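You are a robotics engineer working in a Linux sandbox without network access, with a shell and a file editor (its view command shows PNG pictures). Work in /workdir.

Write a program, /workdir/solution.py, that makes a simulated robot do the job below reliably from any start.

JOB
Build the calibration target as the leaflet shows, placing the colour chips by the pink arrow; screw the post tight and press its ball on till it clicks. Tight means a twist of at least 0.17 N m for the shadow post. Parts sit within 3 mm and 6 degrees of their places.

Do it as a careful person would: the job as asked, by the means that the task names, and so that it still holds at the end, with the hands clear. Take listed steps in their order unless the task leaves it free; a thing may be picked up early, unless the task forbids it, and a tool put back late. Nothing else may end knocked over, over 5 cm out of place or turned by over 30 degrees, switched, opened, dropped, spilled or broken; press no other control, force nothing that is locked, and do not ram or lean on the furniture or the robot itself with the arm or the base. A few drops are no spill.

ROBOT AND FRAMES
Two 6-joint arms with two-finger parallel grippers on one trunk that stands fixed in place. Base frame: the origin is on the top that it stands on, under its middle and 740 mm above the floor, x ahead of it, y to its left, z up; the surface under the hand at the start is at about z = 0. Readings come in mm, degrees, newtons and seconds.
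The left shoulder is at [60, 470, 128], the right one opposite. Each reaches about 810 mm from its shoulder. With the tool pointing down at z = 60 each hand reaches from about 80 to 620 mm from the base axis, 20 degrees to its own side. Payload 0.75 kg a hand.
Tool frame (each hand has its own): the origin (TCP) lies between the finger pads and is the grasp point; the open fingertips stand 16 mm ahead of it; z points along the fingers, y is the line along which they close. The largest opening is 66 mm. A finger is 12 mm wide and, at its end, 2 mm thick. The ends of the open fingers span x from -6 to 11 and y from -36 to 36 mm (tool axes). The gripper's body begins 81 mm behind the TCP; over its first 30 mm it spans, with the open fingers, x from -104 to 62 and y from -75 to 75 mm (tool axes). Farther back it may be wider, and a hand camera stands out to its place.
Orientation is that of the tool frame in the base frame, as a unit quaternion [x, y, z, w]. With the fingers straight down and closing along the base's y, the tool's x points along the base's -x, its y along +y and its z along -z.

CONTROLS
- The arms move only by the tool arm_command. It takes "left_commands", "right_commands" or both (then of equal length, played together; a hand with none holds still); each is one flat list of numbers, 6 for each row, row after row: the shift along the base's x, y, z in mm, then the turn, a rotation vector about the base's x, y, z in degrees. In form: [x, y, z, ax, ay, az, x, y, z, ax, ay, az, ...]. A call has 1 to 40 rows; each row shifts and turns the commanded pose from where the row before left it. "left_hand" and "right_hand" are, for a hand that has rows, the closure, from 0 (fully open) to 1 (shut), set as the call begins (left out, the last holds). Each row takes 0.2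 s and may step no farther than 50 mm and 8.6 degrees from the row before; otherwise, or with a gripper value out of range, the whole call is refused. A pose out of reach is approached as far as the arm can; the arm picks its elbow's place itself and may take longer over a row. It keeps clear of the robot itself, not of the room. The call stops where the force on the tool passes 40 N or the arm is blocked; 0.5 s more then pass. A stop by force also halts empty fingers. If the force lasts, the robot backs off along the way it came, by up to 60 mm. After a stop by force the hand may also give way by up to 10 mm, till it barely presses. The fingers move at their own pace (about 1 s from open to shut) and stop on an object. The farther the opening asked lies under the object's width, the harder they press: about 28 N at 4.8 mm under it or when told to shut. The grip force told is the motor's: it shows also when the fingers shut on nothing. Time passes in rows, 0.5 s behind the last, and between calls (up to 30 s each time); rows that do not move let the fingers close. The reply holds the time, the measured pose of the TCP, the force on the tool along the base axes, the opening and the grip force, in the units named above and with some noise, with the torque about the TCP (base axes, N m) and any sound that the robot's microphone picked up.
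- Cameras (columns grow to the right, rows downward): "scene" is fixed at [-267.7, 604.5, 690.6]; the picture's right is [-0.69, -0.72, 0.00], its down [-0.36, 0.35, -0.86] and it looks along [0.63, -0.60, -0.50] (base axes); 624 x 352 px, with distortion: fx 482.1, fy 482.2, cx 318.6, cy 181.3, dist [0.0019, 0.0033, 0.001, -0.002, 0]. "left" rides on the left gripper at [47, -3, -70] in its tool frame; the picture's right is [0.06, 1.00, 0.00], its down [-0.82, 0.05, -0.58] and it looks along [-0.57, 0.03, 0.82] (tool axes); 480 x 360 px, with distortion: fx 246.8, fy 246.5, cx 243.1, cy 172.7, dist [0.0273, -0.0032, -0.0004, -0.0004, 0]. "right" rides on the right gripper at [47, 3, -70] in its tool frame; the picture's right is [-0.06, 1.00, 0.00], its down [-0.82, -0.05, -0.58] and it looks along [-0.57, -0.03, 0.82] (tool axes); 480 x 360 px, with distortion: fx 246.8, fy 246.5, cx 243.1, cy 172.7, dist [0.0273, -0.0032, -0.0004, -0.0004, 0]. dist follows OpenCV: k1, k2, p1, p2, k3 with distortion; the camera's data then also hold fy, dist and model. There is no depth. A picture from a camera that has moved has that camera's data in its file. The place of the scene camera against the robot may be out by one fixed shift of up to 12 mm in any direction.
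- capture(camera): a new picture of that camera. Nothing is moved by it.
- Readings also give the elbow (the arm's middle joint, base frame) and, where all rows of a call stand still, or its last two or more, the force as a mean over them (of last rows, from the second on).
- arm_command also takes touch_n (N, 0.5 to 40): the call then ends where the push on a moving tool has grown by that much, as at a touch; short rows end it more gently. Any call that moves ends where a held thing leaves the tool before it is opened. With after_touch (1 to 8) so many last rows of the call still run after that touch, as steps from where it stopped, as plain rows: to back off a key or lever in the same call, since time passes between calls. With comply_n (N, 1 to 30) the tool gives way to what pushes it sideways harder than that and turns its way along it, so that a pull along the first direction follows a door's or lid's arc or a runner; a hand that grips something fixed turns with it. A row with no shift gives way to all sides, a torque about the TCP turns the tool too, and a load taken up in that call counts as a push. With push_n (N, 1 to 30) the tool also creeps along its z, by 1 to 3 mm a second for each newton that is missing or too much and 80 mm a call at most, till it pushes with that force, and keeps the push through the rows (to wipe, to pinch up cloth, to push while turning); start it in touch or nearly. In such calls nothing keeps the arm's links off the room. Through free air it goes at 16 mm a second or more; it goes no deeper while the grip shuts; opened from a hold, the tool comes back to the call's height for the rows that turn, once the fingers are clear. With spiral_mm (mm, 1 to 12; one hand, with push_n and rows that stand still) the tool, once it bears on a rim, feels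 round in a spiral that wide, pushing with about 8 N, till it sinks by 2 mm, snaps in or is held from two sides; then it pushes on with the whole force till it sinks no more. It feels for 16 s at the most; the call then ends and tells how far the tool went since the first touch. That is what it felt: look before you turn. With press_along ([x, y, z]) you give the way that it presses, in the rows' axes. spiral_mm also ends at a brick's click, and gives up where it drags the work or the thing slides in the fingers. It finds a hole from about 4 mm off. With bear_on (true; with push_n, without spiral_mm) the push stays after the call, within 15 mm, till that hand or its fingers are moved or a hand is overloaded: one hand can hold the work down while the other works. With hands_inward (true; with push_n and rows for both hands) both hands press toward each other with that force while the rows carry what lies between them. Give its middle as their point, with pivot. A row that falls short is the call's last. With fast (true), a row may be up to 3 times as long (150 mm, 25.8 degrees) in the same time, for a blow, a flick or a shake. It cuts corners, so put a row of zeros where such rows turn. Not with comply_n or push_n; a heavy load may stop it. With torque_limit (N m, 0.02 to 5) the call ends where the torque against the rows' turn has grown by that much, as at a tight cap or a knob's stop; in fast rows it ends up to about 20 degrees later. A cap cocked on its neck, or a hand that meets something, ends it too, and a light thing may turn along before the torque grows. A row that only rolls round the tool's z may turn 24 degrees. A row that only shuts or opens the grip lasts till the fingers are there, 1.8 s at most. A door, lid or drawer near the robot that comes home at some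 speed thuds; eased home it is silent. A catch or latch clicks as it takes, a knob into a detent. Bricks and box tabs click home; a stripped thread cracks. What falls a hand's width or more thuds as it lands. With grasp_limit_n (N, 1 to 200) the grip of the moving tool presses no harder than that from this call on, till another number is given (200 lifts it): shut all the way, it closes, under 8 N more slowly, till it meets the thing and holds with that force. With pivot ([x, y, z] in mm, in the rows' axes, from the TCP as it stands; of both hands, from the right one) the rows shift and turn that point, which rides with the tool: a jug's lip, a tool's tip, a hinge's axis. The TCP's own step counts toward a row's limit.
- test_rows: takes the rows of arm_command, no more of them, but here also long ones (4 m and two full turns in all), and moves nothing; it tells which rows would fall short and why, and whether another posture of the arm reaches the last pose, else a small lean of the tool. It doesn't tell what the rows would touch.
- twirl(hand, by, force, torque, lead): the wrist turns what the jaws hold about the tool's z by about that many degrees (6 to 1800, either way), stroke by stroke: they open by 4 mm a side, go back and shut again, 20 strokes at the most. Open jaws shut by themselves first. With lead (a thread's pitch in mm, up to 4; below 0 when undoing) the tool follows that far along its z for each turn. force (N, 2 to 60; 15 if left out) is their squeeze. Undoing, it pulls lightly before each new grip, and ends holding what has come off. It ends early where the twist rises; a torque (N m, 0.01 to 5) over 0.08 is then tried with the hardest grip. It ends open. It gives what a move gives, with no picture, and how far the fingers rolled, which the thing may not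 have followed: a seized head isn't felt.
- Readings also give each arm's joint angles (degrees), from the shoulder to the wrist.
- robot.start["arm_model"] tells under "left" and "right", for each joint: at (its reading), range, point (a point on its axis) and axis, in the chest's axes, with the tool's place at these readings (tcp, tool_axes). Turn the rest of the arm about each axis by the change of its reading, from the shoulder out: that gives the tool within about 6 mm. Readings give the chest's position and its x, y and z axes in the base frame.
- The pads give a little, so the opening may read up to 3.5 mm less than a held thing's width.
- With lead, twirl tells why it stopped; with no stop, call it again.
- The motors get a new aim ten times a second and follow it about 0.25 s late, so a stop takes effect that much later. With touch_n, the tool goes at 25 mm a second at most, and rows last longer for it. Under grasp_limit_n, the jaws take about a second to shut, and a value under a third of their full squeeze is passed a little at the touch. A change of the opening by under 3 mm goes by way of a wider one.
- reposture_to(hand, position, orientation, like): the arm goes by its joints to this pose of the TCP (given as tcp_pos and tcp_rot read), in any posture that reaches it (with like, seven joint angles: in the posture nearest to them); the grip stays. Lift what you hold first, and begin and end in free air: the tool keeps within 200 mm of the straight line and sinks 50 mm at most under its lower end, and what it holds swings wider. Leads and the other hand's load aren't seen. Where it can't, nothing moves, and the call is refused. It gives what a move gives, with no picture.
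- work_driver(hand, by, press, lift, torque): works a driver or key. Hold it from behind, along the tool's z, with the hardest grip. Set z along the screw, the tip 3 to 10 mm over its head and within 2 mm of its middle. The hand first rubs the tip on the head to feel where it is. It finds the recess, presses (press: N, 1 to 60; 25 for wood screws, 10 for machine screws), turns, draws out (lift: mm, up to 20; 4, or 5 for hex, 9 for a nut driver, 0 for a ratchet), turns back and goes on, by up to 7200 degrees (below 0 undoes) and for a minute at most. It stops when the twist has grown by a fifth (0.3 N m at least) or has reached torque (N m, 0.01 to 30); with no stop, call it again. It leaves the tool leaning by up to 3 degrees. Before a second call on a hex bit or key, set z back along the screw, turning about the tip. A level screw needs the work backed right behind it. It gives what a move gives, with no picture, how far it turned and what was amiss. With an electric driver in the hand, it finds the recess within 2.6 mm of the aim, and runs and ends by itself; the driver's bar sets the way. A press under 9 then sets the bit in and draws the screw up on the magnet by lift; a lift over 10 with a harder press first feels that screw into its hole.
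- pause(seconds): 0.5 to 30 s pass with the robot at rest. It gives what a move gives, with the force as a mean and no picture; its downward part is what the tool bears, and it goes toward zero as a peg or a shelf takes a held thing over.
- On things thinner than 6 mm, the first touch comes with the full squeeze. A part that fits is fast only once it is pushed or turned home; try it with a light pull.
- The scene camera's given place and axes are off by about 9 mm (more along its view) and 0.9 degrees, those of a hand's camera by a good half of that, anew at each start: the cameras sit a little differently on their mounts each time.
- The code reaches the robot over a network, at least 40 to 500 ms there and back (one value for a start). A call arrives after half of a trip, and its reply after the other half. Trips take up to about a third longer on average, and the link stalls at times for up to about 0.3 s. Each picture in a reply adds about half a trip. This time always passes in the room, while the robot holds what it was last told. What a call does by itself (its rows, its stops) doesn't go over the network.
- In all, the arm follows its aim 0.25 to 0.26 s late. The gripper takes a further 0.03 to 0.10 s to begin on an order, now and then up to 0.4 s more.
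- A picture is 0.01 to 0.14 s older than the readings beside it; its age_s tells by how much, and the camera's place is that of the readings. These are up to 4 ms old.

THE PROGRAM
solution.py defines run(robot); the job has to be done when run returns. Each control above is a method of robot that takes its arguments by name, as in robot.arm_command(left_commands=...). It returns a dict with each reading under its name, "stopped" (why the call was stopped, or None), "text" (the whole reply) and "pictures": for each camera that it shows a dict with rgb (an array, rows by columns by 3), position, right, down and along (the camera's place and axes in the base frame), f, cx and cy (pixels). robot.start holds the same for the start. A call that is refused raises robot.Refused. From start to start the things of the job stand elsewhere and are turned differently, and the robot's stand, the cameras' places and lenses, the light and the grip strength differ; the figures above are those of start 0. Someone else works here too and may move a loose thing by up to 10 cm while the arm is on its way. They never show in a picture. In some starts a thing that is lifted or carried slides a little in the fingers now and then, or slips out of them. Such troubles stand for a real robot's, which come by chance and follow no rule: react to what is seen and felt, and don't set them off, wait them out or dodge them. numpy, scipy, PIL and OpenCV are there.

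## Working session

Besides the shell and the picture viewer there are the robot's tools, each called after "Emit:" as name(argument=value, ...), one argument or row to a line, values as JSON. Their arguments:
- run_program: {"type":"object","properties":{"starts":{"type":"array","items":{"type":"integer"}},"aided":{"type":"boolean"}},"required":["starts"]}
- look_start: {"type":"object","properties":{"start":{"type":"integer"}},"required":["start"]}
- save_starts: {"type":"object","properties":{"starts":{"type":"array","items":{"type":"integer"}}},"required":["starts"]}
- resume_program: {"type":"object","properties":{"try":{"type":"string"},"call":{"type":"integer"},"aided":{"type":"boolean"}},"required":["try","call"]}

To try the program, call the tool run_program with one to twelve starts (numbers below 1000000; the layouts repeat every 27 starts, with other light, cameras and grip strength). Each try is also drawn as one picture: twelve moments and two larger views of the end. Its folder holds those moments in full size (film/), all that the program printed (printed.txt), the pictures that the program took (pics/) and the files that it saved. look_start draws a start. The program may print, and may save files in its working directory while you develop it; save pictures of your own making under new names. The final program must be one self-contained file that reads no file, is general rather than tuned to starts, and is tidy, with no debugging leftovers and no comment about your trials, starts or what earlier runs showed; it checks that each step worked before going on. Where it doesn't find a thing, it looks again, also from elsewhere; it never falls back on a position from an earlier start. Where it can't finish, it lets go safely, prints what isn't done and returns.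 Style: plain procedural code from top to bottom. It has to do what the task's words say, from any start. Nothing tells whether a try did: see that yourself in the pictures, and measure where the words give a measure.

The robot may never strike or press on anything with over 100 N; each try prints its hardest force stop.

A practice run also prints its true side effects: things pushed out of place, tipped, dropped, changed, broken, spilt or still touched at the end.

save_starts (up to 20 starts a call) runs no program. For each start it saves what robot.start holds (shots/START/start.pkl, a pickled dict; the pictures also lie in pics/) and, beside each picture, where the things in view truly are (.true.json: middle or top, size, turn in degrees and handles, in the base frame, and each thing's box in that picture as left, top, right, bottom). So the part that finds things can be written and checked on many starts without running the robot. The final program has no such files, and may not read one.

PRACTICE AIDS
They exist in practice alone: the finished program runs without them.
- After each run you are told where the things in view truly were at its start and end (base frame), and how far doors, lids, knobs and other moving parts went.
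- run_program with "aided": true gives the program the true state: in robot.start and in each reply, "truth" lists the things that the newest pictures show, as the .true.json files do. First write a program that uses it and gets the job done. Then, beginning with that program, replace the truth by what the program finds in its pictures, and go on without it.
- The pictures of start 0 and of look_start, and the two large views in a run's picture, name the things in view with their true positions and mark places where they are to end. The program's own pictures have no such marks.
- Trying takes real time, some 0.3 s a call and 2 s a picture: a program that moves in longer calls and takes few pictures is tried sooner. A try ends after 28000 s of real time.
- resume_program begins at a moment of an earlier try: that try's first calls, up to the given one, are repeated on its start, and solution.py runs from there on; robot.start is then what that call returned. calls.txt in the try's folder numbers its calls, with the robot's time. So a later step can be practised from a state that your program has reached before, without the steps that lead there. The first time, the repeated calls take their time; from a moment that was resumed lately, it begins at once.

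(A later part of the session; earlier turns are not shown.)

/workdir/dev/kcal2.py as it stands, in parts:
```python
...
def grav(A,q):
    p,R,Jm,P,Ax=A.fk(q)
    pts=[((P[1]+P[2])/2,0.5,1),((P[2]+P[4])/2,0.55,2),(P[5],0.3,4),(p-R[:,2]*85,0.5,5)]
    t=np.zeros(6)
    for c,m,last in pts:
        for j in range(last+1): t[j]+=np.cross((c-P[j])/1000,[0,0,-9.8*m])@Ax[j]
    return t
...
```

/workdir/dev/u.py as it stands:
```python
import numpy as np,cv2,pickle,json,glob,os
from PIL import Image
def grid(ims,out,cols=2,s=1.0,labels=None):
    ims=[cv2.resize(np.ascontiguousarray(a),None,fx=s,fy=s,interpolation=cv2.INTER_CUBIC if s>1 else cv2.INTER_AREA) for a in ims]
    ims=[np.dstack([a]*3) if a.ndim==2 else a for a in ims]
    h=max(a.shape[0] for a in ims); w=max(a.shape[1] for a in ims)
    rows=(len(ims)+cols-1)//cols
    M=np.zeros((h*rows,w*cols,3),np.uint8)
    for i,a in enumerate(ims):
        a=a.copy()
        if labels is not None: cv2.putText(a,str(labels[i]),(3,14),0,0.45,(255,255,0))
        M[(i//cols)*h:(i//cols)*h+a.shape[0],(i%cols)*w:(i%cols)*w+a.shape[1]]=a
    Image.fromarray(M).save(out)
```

View /workdir/dev/a.png

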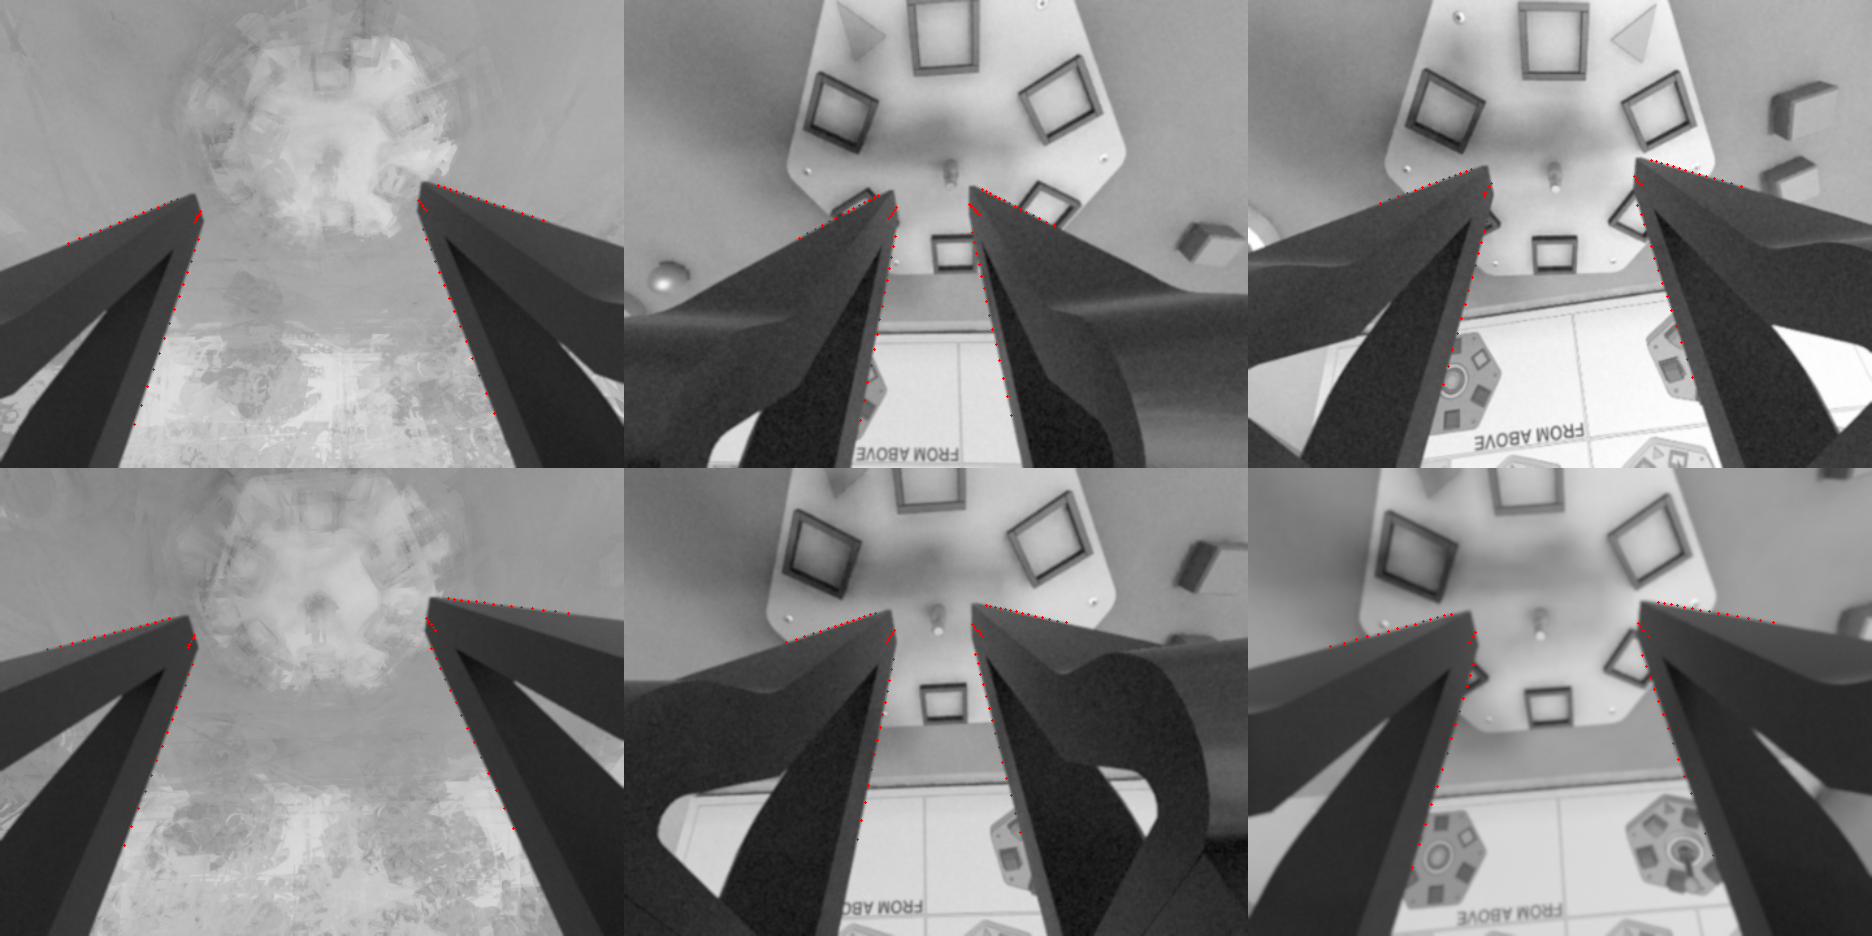

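```bash
cd /workdir; cat > dev/play.py <<'E'
import sys; sys.path.insert(0,'dev')
from u import *; from vis0 import *; from kin import *; from kcal2 import grav
np.set_printoptions(precision=2,suppress=True,linewidth=200)
for s in (3,4,10,7):
    L=pickle.load(open(f'runs/005_start{s}/log.pkl','rb'))
    A=Arm(L[0]['r']['arm_model']['right'])
    D=[]
    for e in L:
        if e['kind']!='go': continue
        r=e['r']; q=np.radians(np.array(r['right_joint angles'])[J])
        q=A.ik(np.array(r['right_tcp_pos']),Rot.from_quat(r['right_tcp_rot']).as_matrix(),q)
        Jm=A.fk(q)[2]; Js=Jm.copy(); Js[:3]/=1000
        W=np.r_[r['right_mean force'],r['right_ft_torque']]
        D.append((np.degrees(q),np.degrees(A.ik(e['p'],e['R'],q)-q),inv(Jm),Js.T@W,grav(A,q),W,Js))
    q,d,Ji,tau,g,W,Js=[np.array(x) for x in zip(*D)]
    def dd(x): return d+np.degrees(Ji@np.r_[x[:3],np.radians(x[3:6])])
    def res(x):
        t=(dd(x)-x[12:18]*g)*x[6:12]
        return ((np.linalg.solve(Js.transpose(0,2,1),t[...,None])[...,0]-W)/[.3,.3,.3,.02,.02,.02])
    r=least_squares(lambda x:np.r_[res(x).ravel(),x[12:18]/1],np.r_[np.zeros(6),-np.ones(6),np.zeros(6)]); x=r.x
    print(s,'delta',x[:6],'k Nm/deg',x[6:12],'sag',x[12:18],'res',res(x).std(0))
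    e=dd(x); mv=np.diff(q,axis=0,prepend=q[:1])
    for j in range(6):
        o=f'   j{j}'
        for sg in (1,-1):
            m=(mv[:,j]*sg>0.2); big=m&(np.abs(mv[:,j])>2); sm=m&~big
            o+=f' | {sg:+d} big {np.median(e[big,j]):.2f}±{e[big,j].std():.2f} tau {np.median(tau[big,j]):.2f} small {np.median(e[sm,j]):.2f}±{e[sm,j].std():.2f} n{sm.sum()}'
        print(o, ' g',g[:,j].min().round(1),g[:,j].max().round(1))
E
python3 dev/play.py 2>&1 | grep -v -i warn
```

```text
3 delta [10.89  7.87 -1.59 -0.22 -0.37 -0.29] k Nm/deg [-0.12 -0.04 -0.41  0.06  0.22 -0.04] sag [-0.    1.17 -0.95 -5.25  4.49 -0.  ] res [8.25 8.34 2.56 3.75 3.52 1.95]
   j0 | +1 big -0.42±0.34 tau -0.06 small 0.13±0.11 n11 | -1 big -0.10±0.18 tau 0.07 small -0.28±0.19 n13  g 0.0 0.0
   j1 | +1 big 2.74±0.38 tau 0.35 small 2.75±0.14 n15 | -1 big 1.69±0.22 tau -0.10 small 1.66±0.09 n13  g 3.3 6.2
   j2 | +1 big -2.82±0.42 tau -1.47 small -3.13±0.09 n22 | -1 big -4.15±0.55 tau 1.62 small -3.93±0.14 n21  g 2.9 3.2
   j3 | +1 big -0.02±0.46 tau 0.06 small 0.07±0.44 n7 | -1 big -0.10±0.50 tau 0.06 small -0.18±0.25 n10  g -0.2 0.3
   j4 | +1 big 0.68±0.59 tau 0.92 small 0.71±0.24 n24 | -1 big 0.13±0.48 tau -0.98 small 0.58±0.15 n21  g -0.3 0.1
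   j5 | +1 big -0.13±0.44 tau -0.06 small 0.26±0.28 n15 | -1 big -0.09±0.38 tau 0.04 small 0.02±0.22 n15  g -0.0 0.0
4 delta [  8.47   4.08 -11.69  -0.77   0.82  -0.39] k Nm/deg [-0.01 -0.09 -0.34  0.05  0.22 -0.1 ] sag [-0.    0.89 -0.74 -3.88  2.5  -0.01] res [9.2  8.17 2.4  3.52 3.39 1.95]
   j0 | +1 big -0.48±0.37 tau -0.12 small 0.01±0.10 n11 | -1 big -0.42±0.19 tau 0.05 small -0.66±0.17 n13  g 0.0 0.0
   j1 | +1 big 3.09±0.48 tau 0.39 small 3.44±0.16 n13 | -1 big 2.39±0.33 tau 0.03 small 2.43±0.13 n9  g 3.7 6.5
   j2 | +1 big -2.31±0.50 tau -1.46 small -2.81±0.16 n24 | -1 big -3.27±0.68 tau 1.58 small -3.49±0.15 n25  g 2.9 3.2
   j3 | +1 big -0.01±0.36 tau 0.01 small 0.15±0.43 n7 | -1 big 0.25±0.53 tau 0.03 small 0.05±0.28 n10  g -0.3 0.3
   j4 | +1 big 0.50±0.69 tau 0.95 small 0.80±0.21 n25 | -1 big 0.35±0.54 tau -1.05 small 0.74±0.32 n23  g -0.2 0.1
   j5 | +1 big 0.05±0.40 tau -0.06 small 0.36±0.13 n17 | -1 big -0.25±0.23 tau 0.05 small -0.26±0.13 n14  g -0.0 0.0
10 delta [ 7.08 -0.81 -5.21 -0.49  0.66 -1.39] k Nm/deg [-0.03 -0.15 -0.36  0.05  0.25 -0.05] sag [ 0.    0.52 -0.35 -4.43  0.75 -0.  ] res [8.28 8.24 2.42 3.47 3.43 1.96]
   j0 | +1 big -1.16±0.34 tau -0.03 small -0.77±0.15 n14 | -1 big -0.95±0.23 tau 0.04 small -1.24±0.18 n14  g 0.0 0.0
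   j1 | +1 big 1.90±0.41 tau 0.36 small 1.87±0.15 n19 | -1 big 1.06±0.35 tau 0.04 small 0.95±0.11 n10  g 3.3 6.2
   j2 | +1 big -1.34±0.26 tau -1.40 small -1.59±0.19 n21 | -1 big -2.47±0.64 tau 1.46 small -2.23±0.17 n23  g 2.9 3.2
   j3 | +1 big 0.44±0.46 tau 0.05 small 0.40±0.48 n5 | -1 big 0.52±0.53 tau 0.10 small 0.30±0.26 n10  g -0.2 0.3
   j4 | +1 big 0.64±0.72 tau 0.89 small 0.80±0.31 n17 | -1 big 0.25±0.30 tau -0.94 small 0.67±0.19 n21  g -0.3 0.1
   j5 | +1 big 0.22±0.49 tau -0.05 small 0.38±0.15 n18 | -1 big 0.00±0.35 tau 0.04 small -0.17±0.23 n16  g -0.0 0.0
7 delta [ 8.1  10.31 -4.39 -0.2  -0.    0.05] k Nm/deg [ 0.01 -0.1  -0.34  0.04  0.21 -0.08] sag [ 0.    0.87 -0.98 -3.38  3.2   0.  ] res [8.73 8.85 2.55 3.87 3.67 2.53]
   j0 | +1 big 0.06±0.42 tau -0.10 small 0.55±0.13 n12 | -1 big 0.48±0.30 tau -0.00 small 0.06±0.18 n13  g 0.0 0.0
   j1 | +1 big 3.20±0.37 tau 0.37 small 3.19±0.14 n13 | -1 big 2.18±0.39 tau 0.03 small 2.08±0.15 n10  g 3.3 6.2
   j2 | +1 big -3.16±0.70 tau -1.53 small -3.34±0.17 n19 | -1 big -4.36±0.66 tau 1.59 small -4.12±0.18 n20  g 2.9 3.2
   j3 | +1 big -0.07±0.48 tau 0.05 small 0.13±0.40 n7 | -1 big -0.04±0.45 tau 0.07 small -0.08±0.31 n14  g -0.2 0.3
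   j4 | +1 big 0.80±0.72 tau 1.01 small 0.64±0.25 n20 | -1 big 0.45±0.66 tau -1.09 small 0.49±0.24 n18  g -0.3 0.1
   j5 | +1 big -0.03±0.45 tau -0.06 small 0.37±0.21 n16 | -1 big 0.11±0.32 tau 0.07 small -0.20±0.17 n14  g -0.0 0.0
```

```bash
cd /workdir; cat > dev/play.py <<'E'
import sys; sys.path.insert(0,'dev')
from u import *; from vis0 import *; from kin import *; from kcal2 import grav
np.set_printoptions(precision=2,suppress=True,linewidth=200)
for s in (3,4,10,7):
    L=pickle.load(open(f'runs/005_start{s}/log.pkl','rb'))
    A=Arm(L[0]['r']['arm_model']['right'])
    D=[]
    for e in L:
        if e['kind']!='go': continue
        r=e['r']; q=np.radians(np.array(r['right_joint angles'])[J])
        q=A.ik(np.array(r['right_tcp_pos']),Rot.from_quat(r['right_tcp_rot']).as_matrix(),q)
        Jm=A.fk(q)[2]; Js=Jm.copy(); Js[:3]/=1000
        W=np.r_[r['right_mean force'],r['right_ft_torque']]
        D.append((np.degrees(q),np.degrees(A.ik(e['p'],e['R'],q)-q),inv(Jm),Js.T@W,grav(A,q),W,Js))
    q,d,Ji,tau,g,W,Js=[np.array(x) for x in zip(*D)]
    def dd(x): return d+np.degrees(Ji@np.r_[x[:3],np.radians(x[3:6])])
    mv=np.diff(q,axis=0,prepend=q[:1])
    # band model only
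    def rb(x):
        e=dd(x)-np.sign(mv)*x[6:12]-x[12:18]*g
        return np.r_[e[np.abs(mv)>0.2]/0.1,x[12:18]/0.1]
    r=least_squares(rb,np.zeros(18),loss='soft_l1'); xb=r.x
    print(s,'delta',xb[:6],'b',xb[6:12],'sag',xb[12:18], 'start', L[0]['r']['right_tcp_pos'],L[0]['r']['right_tcp_rot'])
    e=dd(xb)-xb[12:18]*g
    for j in range(6):
        o=f'   j{j}'
        for sg in (1,-1):
            m=(mv[:,j]*sg>0.2); big=m&(np.abs(mv[:,j])>2); sm=m&~big
            o+=f' | {sg:+d} big {np.median(e[big,j]):.2f}±{e[big,j].std():.2f} small {np.median(e[sm,j]):.2f}±{e[sm,j].std():.2f}'
        if s in (3,4): print(o)
    for name in ('three','pinv'):
        def res(x):
            t=(dd(xb)-x[6:12])*x[:6]
            if name=='three': F=np.linalg.solve(Js[:,:3,:3].transpose(0,2,1),t[:,:3,None])[...,0]
            else: F=(np.linalg.pinv(Js[:,:3].transpose(0,2,1))@t[...,None])[...,0]
            return F-W[:,:3]
        r=least_squares(lambda x:np.r_[res(x).ravel(),x*0.01],np.r_[-np.ones(6),np.zeros(6)]); print('   ',name,r.x,res(r.x).std(0))
    print('   torque std',W[:,3:].std(0))
E
python3 dev/play.py 2>&1 | grep -v -i warn
```

```text
3 delta [ 1.9   0.67  4.34  0.33 -0.78 -0.03] b [0.17 0.52 0.39 0.13 0.06 0.19] sag [ 0.   -0.13 -0.26 -0.08 -0.   -0.  ] start [329.1, -343.9, 276.9] [-0.003, 1.0, -0.004, -0.008]
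   j0 | +1 big 0.02±0.20 small 0.29±0.10 | -1 big -0.15±0.22 small -0.15±0.14
   j1 | +1 big 0.50±0.43 small 0.56±0.13 | -1 big -0.44±0.17 small -0.54±0.08
   j2 | +1 big 0.27±0.14 small 0.40±0.10 | -1 big -0.26±0.54 small -0.43±0.15
   j3 | +1 big 0.08±0.47 small 0.17±0.42 | -1 big -0.13±0.48 small -0.09±0.24
   j4 | +1 big -0.12±0.68 small 0.08±0.21 | -1 big 0.05±0.20 small -0.05±0.16
   j5 | +1 big 0.28±0.30 small 0.11±0.26 | -1 big -0.41±0.42 small -0.17±0.22
    three [-0.58 -0.54 -1.76  0.    0.    0.    0.02 -0.13 -0.63  0.    0.    0.  ] [1.75 1.89 1.28]
    pinv [ -0.85  -1.11  -4.7   -0.87  -3.56 -15.63  -1.    -0.12  -0.83   2.15   0.06  33.95] [0.84 0.93 1.12]
   torque std [0.05 0.05 0.04]
4 delta [ 0.38 -0.1   0.89  0.28 -0.48  0.01] b [0.3  0.5  0.33 0.06 0.   0.32] sag [-0.   -0.09 -0.24 -0.06 -0.02  0.  ] start [276.8, -378.7, 348.7] [0.0, 1.0, -0.003, -0.007]
   j0 | +1 big 0.15±0.23 small 0.37±0.09 | -1 big -0.26±0.13 small -0.31±0.12
   j1 | +1 big 0.32±0.53 small 0.55±0.15 | -1 big -0.39±0.37 small -0.55±0.12
   j2 | +1 big 0.34±0.23 small 0.33±0.15 | -1 big -0.08±0.76 small -0.38±0.15
   j3 | +1 big 0.12±0.41 small 0.07±0.38 | -1 big -0.02±0.45 small -0.05±0.27
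   j4 | +1 big -0.23±0.78 small 0.05±0.17 | -1 big -0.22±0.24 small 0.02±0.19
   j5 | +1 big 0.32±0.26 small 0.36±0.13 | -1 big -0.35±0.31 small -0.30±0.12
    three [-0.61 -0.86 -0.98  0.   -0.   -0.    0.02 -0.1  -0.38  0.    0.    0.  ] [2.3  2.12 1.35]
    pinv [ -0.73  -1.33  -4.03  -0.15  -2.98 -62.02  -3.07  -0.61  -0.47  34.31  -0.17 -26.2 ] [1.46 1.35 1.35]
   torque std [0.05 0.05 0.06]
10 delta [-0.32 -0.23  1.2   0.1  -0.42 -0.15] b [0.18 0.47 0.31 0.06 0.03 0.26] sag [-0.   -0.11 -0.15 -0.06  0.   -0.  ] start [283.9, -389.7, 337.1] [-0.001, 1.0, -0.004, -0.007]
    three [-0.44 -0.74 -1.41  0.   -0.   -0.   -0.02 -0.15 -0.24  0.    0.    0.  ] [1.97 1.9  1.31]
    pinv [-0.65 -1.46 -4.43 -0.71 -3.53 55.08  0.1  -0.31 -0.4  -0.09 -0.13 -5.01] [1.13 1.14 1.4 ]
   torque std [0.05 0.05 0.04]
7 delta [ 0.13 -0.49  3.84  0.43 -0.6  -0.09] b [0.22 0.54 0.39 0.08 0.03 0.28] sag [ 0.   -0.16 -0.21 -0.08  0.01  0.  ] start [288.3, -303.6, 343.1] [-0.002, 1.0, -0.005, -0.007]
    three [-0.5  -0.6  -1.53 -0.    0.   -0.   -0.04 -0.3  -0.49  0.    0.    0.  ] [1.92 2.1  1.34]
    pinv [ -0.57  -1.2   -4.3   -0.97  -3.23 -58.6   -3.67   0.74  -1.11   4.9    0.77  32.41] [1.17 1.32 1.24]
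   torque std [0.05 0.05 0.06]
```

```bash
cd /workdir; python3 - <<'E'
s=open('dev/play.py').read()
s=s.replace("D.append((np.degrees(q),np.degrees(A.ik(e['p'],e['R'],q)-q),inv(Jm),","D.append((np.degrees(q),np.degrees(A.ik(e['p'],e['R'],q)-q),inv(Jm)@np.block([[np.eye(3),np.zeros((3,3))],[np.zeros((3,3)),e['R']]]),")
s=s.replace("for name in ('three','pinv'):","for name in ('three','pinv','wrist','scaled'):")
s=s.replace("            else: F=","""            elif name=='wrist': F=np.linalg.solve(Js.transpose(0,2,1),t[...,None])[:,:3,0]
            elif name=='scaled': F=np.clip(np.linalg.solve(Js.transpose(0,2,1),(t*[1,1,1,0,0,0])[...,None])[:,:3,0],-50,50)
            else: F=""")
open('dev/play.py','w').write(s)
E
python3 dev/play.py 2>&1 | grep -v -i warn
```

```text
3 delta [ 0.89  0.28  3.65 -0.25 -0.68  0.06] b [0.19 0.55 0.43 0.12 0.08 0.17] sag [ 0.   -0.13 -0.2  -0.05 -0.02 -0.  ] start [329.1, -343.9, 276.9] [-0.003, 1.0, -0.004, -0.008]
   j0 | +1 big 0.05±0.11 small 0.34±0.10 | -1 big -0.26±0.11 small -0.15±0.10
   j1 | +1 big 0.63±0.13 small 0.54±0.09 | -1 big -0.47±0.16 small -0.56±0.09
   j2 | +1 big 0.29±0.19 small 0.45±0.10 | -1 big -0.64±0.18 small -0.39±0.15
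   j3 | +1 big 0.09±0.13 small 0.18±0.17 | -1 big -0.11±0.15 small -0.07±0.16
   j4 | +1 big 0.14±0.23 small 0.06±0.18 | -1 big 0.01±0.25 small -0.09±0.16
   j5 | +1 big 0.09±0.16 small 0.18±0.26 | -1 big -0.37±0.14 small -0.07±0.21
    three [-0.6  -0.47 -2.17 -0.   -0.    0.    0.06 -0.17 -0.5   0.    0.    0.  ] [1.34 1.35 1.24]
    pinv [ -0.85  -1.03  -4.95  -0.84  -3.9  -11.98  -0.26   0.04  -0.69   0.68   0.19  25.3 ] [0.83 0.89 0.86]
    wrist [-0.69 -1.34 -1.37  1.36  1.14  0.06 -0.11 -0.55 -0.61 -0.19  0.1  -1.71] [0.96 0.96 0.56]
    scaled [-0.6  -1.5  -1.13 -0.   -0.    0.    0.06 -0.47 -0.5   0.    0.    0.  ] [1.05 1.06 0.52]
   torque std [0.05 0.05 0.04]
4 delta [-0.09 -0.39  2.55 -0.38 -0.68 -0.05] b [0.32 0.53 0.33 0.14 0.02 0.33] sag [ 0.   -0.14 -0.2  -0.06 -0.03  0.  ] start [276.8, -378.7, 348.7] [0.0, 1.0, -0.003, -0.007]
   j0 | +1 big 0.19±0.14 small 0.41±0.04 | -1 big -0.35±0.11 small -0.28±0.08
   j1 | +1 big 0.55±0.26 small 0.52±0.13 | -1 big -0.35±0.33 small -0.60±0.12
   j2 | +1 big 0.27±0.27 small 0.36±0.15 | -1 big -0.33±0.42 small -0.34±0.15
   j3 | +1 big 0.26±0.20 small 0.01±0.16 | -1 big -0.12±0.14 small -0.11±0.15
   j4 | +1 big -0.04±0.23 small 0.05±0.16 | -1 big -0.19±0.27 small -0.02±0.19
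   j5 | +1 big 0.24±0.19 small 0.38±0.13 | -1 big -0.48±0.17 small -0.27±0.12
    three [-0.62 -0.77 -1.66  0.    0.    0.    0.05 -0.42 -0.47  0.    0.    0.  ] [1.81 1.65 1.3 ]
    pinv [ -0.69  -1.2   -4.28  -0.23  -3.23 -43.98  -2.98  -1.26  -0.26  19.99  -0.42 -26.21] [1.53 1.38 1.07]
    wrist [-0.43 -1.47 -0.93 -0.73  0.92 -0.22 -2.57 -0.52 -0.4   2.25 -0.11  5.18] [1.53 1.33 0.77]
    scaled [-0.61 -1.59 -0.74  0.   -0.   -0.    0.04 -0.59 -0.46  0.    0.    0.  ] [1.61 1.39 0.76]
   torque std [0.05 0.05 0.06]
10 delta [-1.34 -1.02  3.94 -0.37 -0.68  0.15] b [0.2  0.51 0.33 0.1  0.05 0.27] sag [ 0.   -0.23 -0.06 -0.17 -0.02 -0.  ] start [283.9, -389.7, 337.1] [-0.001, 1.0, -0.004, -0.007]
    three [-0.56 -0.72 -1.54 -0.    0.    0.   -0.01 -0.76 -0.01  0.    0.    0.  ] [1.72 1.7  1.33]
    pinv [-0.63 -1.44 -4.56 -0.   -3.97 60.76  0.09 -1.02 -0.08  0.34 -0.22 -3.41] [1.15 1.12 1.31]
    wrist [-0.47 -1.46 -0.99 -0.31  1.09 -0.11  0.67 -1.04 -0.17 -0.15 -0.01 -2.84] [1.4  1.34 0.82]
    scaled [-0.56 -1.66 -0.67 -0.    0.    0.   -0.01 -0.96  0.01  0.    0.    0.  ] [1.48 1.42 0.82]
   torque std [0.05 0.05 0.04]
7 delta [-0.34 -0.77  3.03 -0.33 -0.57  0.12] b [0.23 0.56 0.42 0.07 0.05 0.26] sag [-0.   -0.15 -0.17 -0.05 -0.03  0.  ] start [288.3, -303.6, 343.1] [-0.002, 1.0, -0.005, -0.007]
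    three [-0.51 -0.58 -1.76  0.   -0.   -0.   -0.01 -0.29 -0.43  0.    0.    0.  ] [1.67 1.79 1.33]
    pinv [ -0.57  -1.16  -4.39  -1.23  -3.16 -46.64  -3.25   0.99  -1.04   3.41   0.91  35.08] [1.17 1.31 1.11]
    wrist [-0.41 -1.42 -1.07 -0.3   0.73 -0.12 -2.7  -0.59 -0.54  3.88  0.15  9.26] [1.29 1.43 0.68]
    scaled [-0.52 -1.56 -0.87  0.    0.    0.   -0.01 -0.53 -0.42  0.    0.    0.  ] [1.37 1.47 0.71]
   torque std [0.05 0.05 0.06]
```

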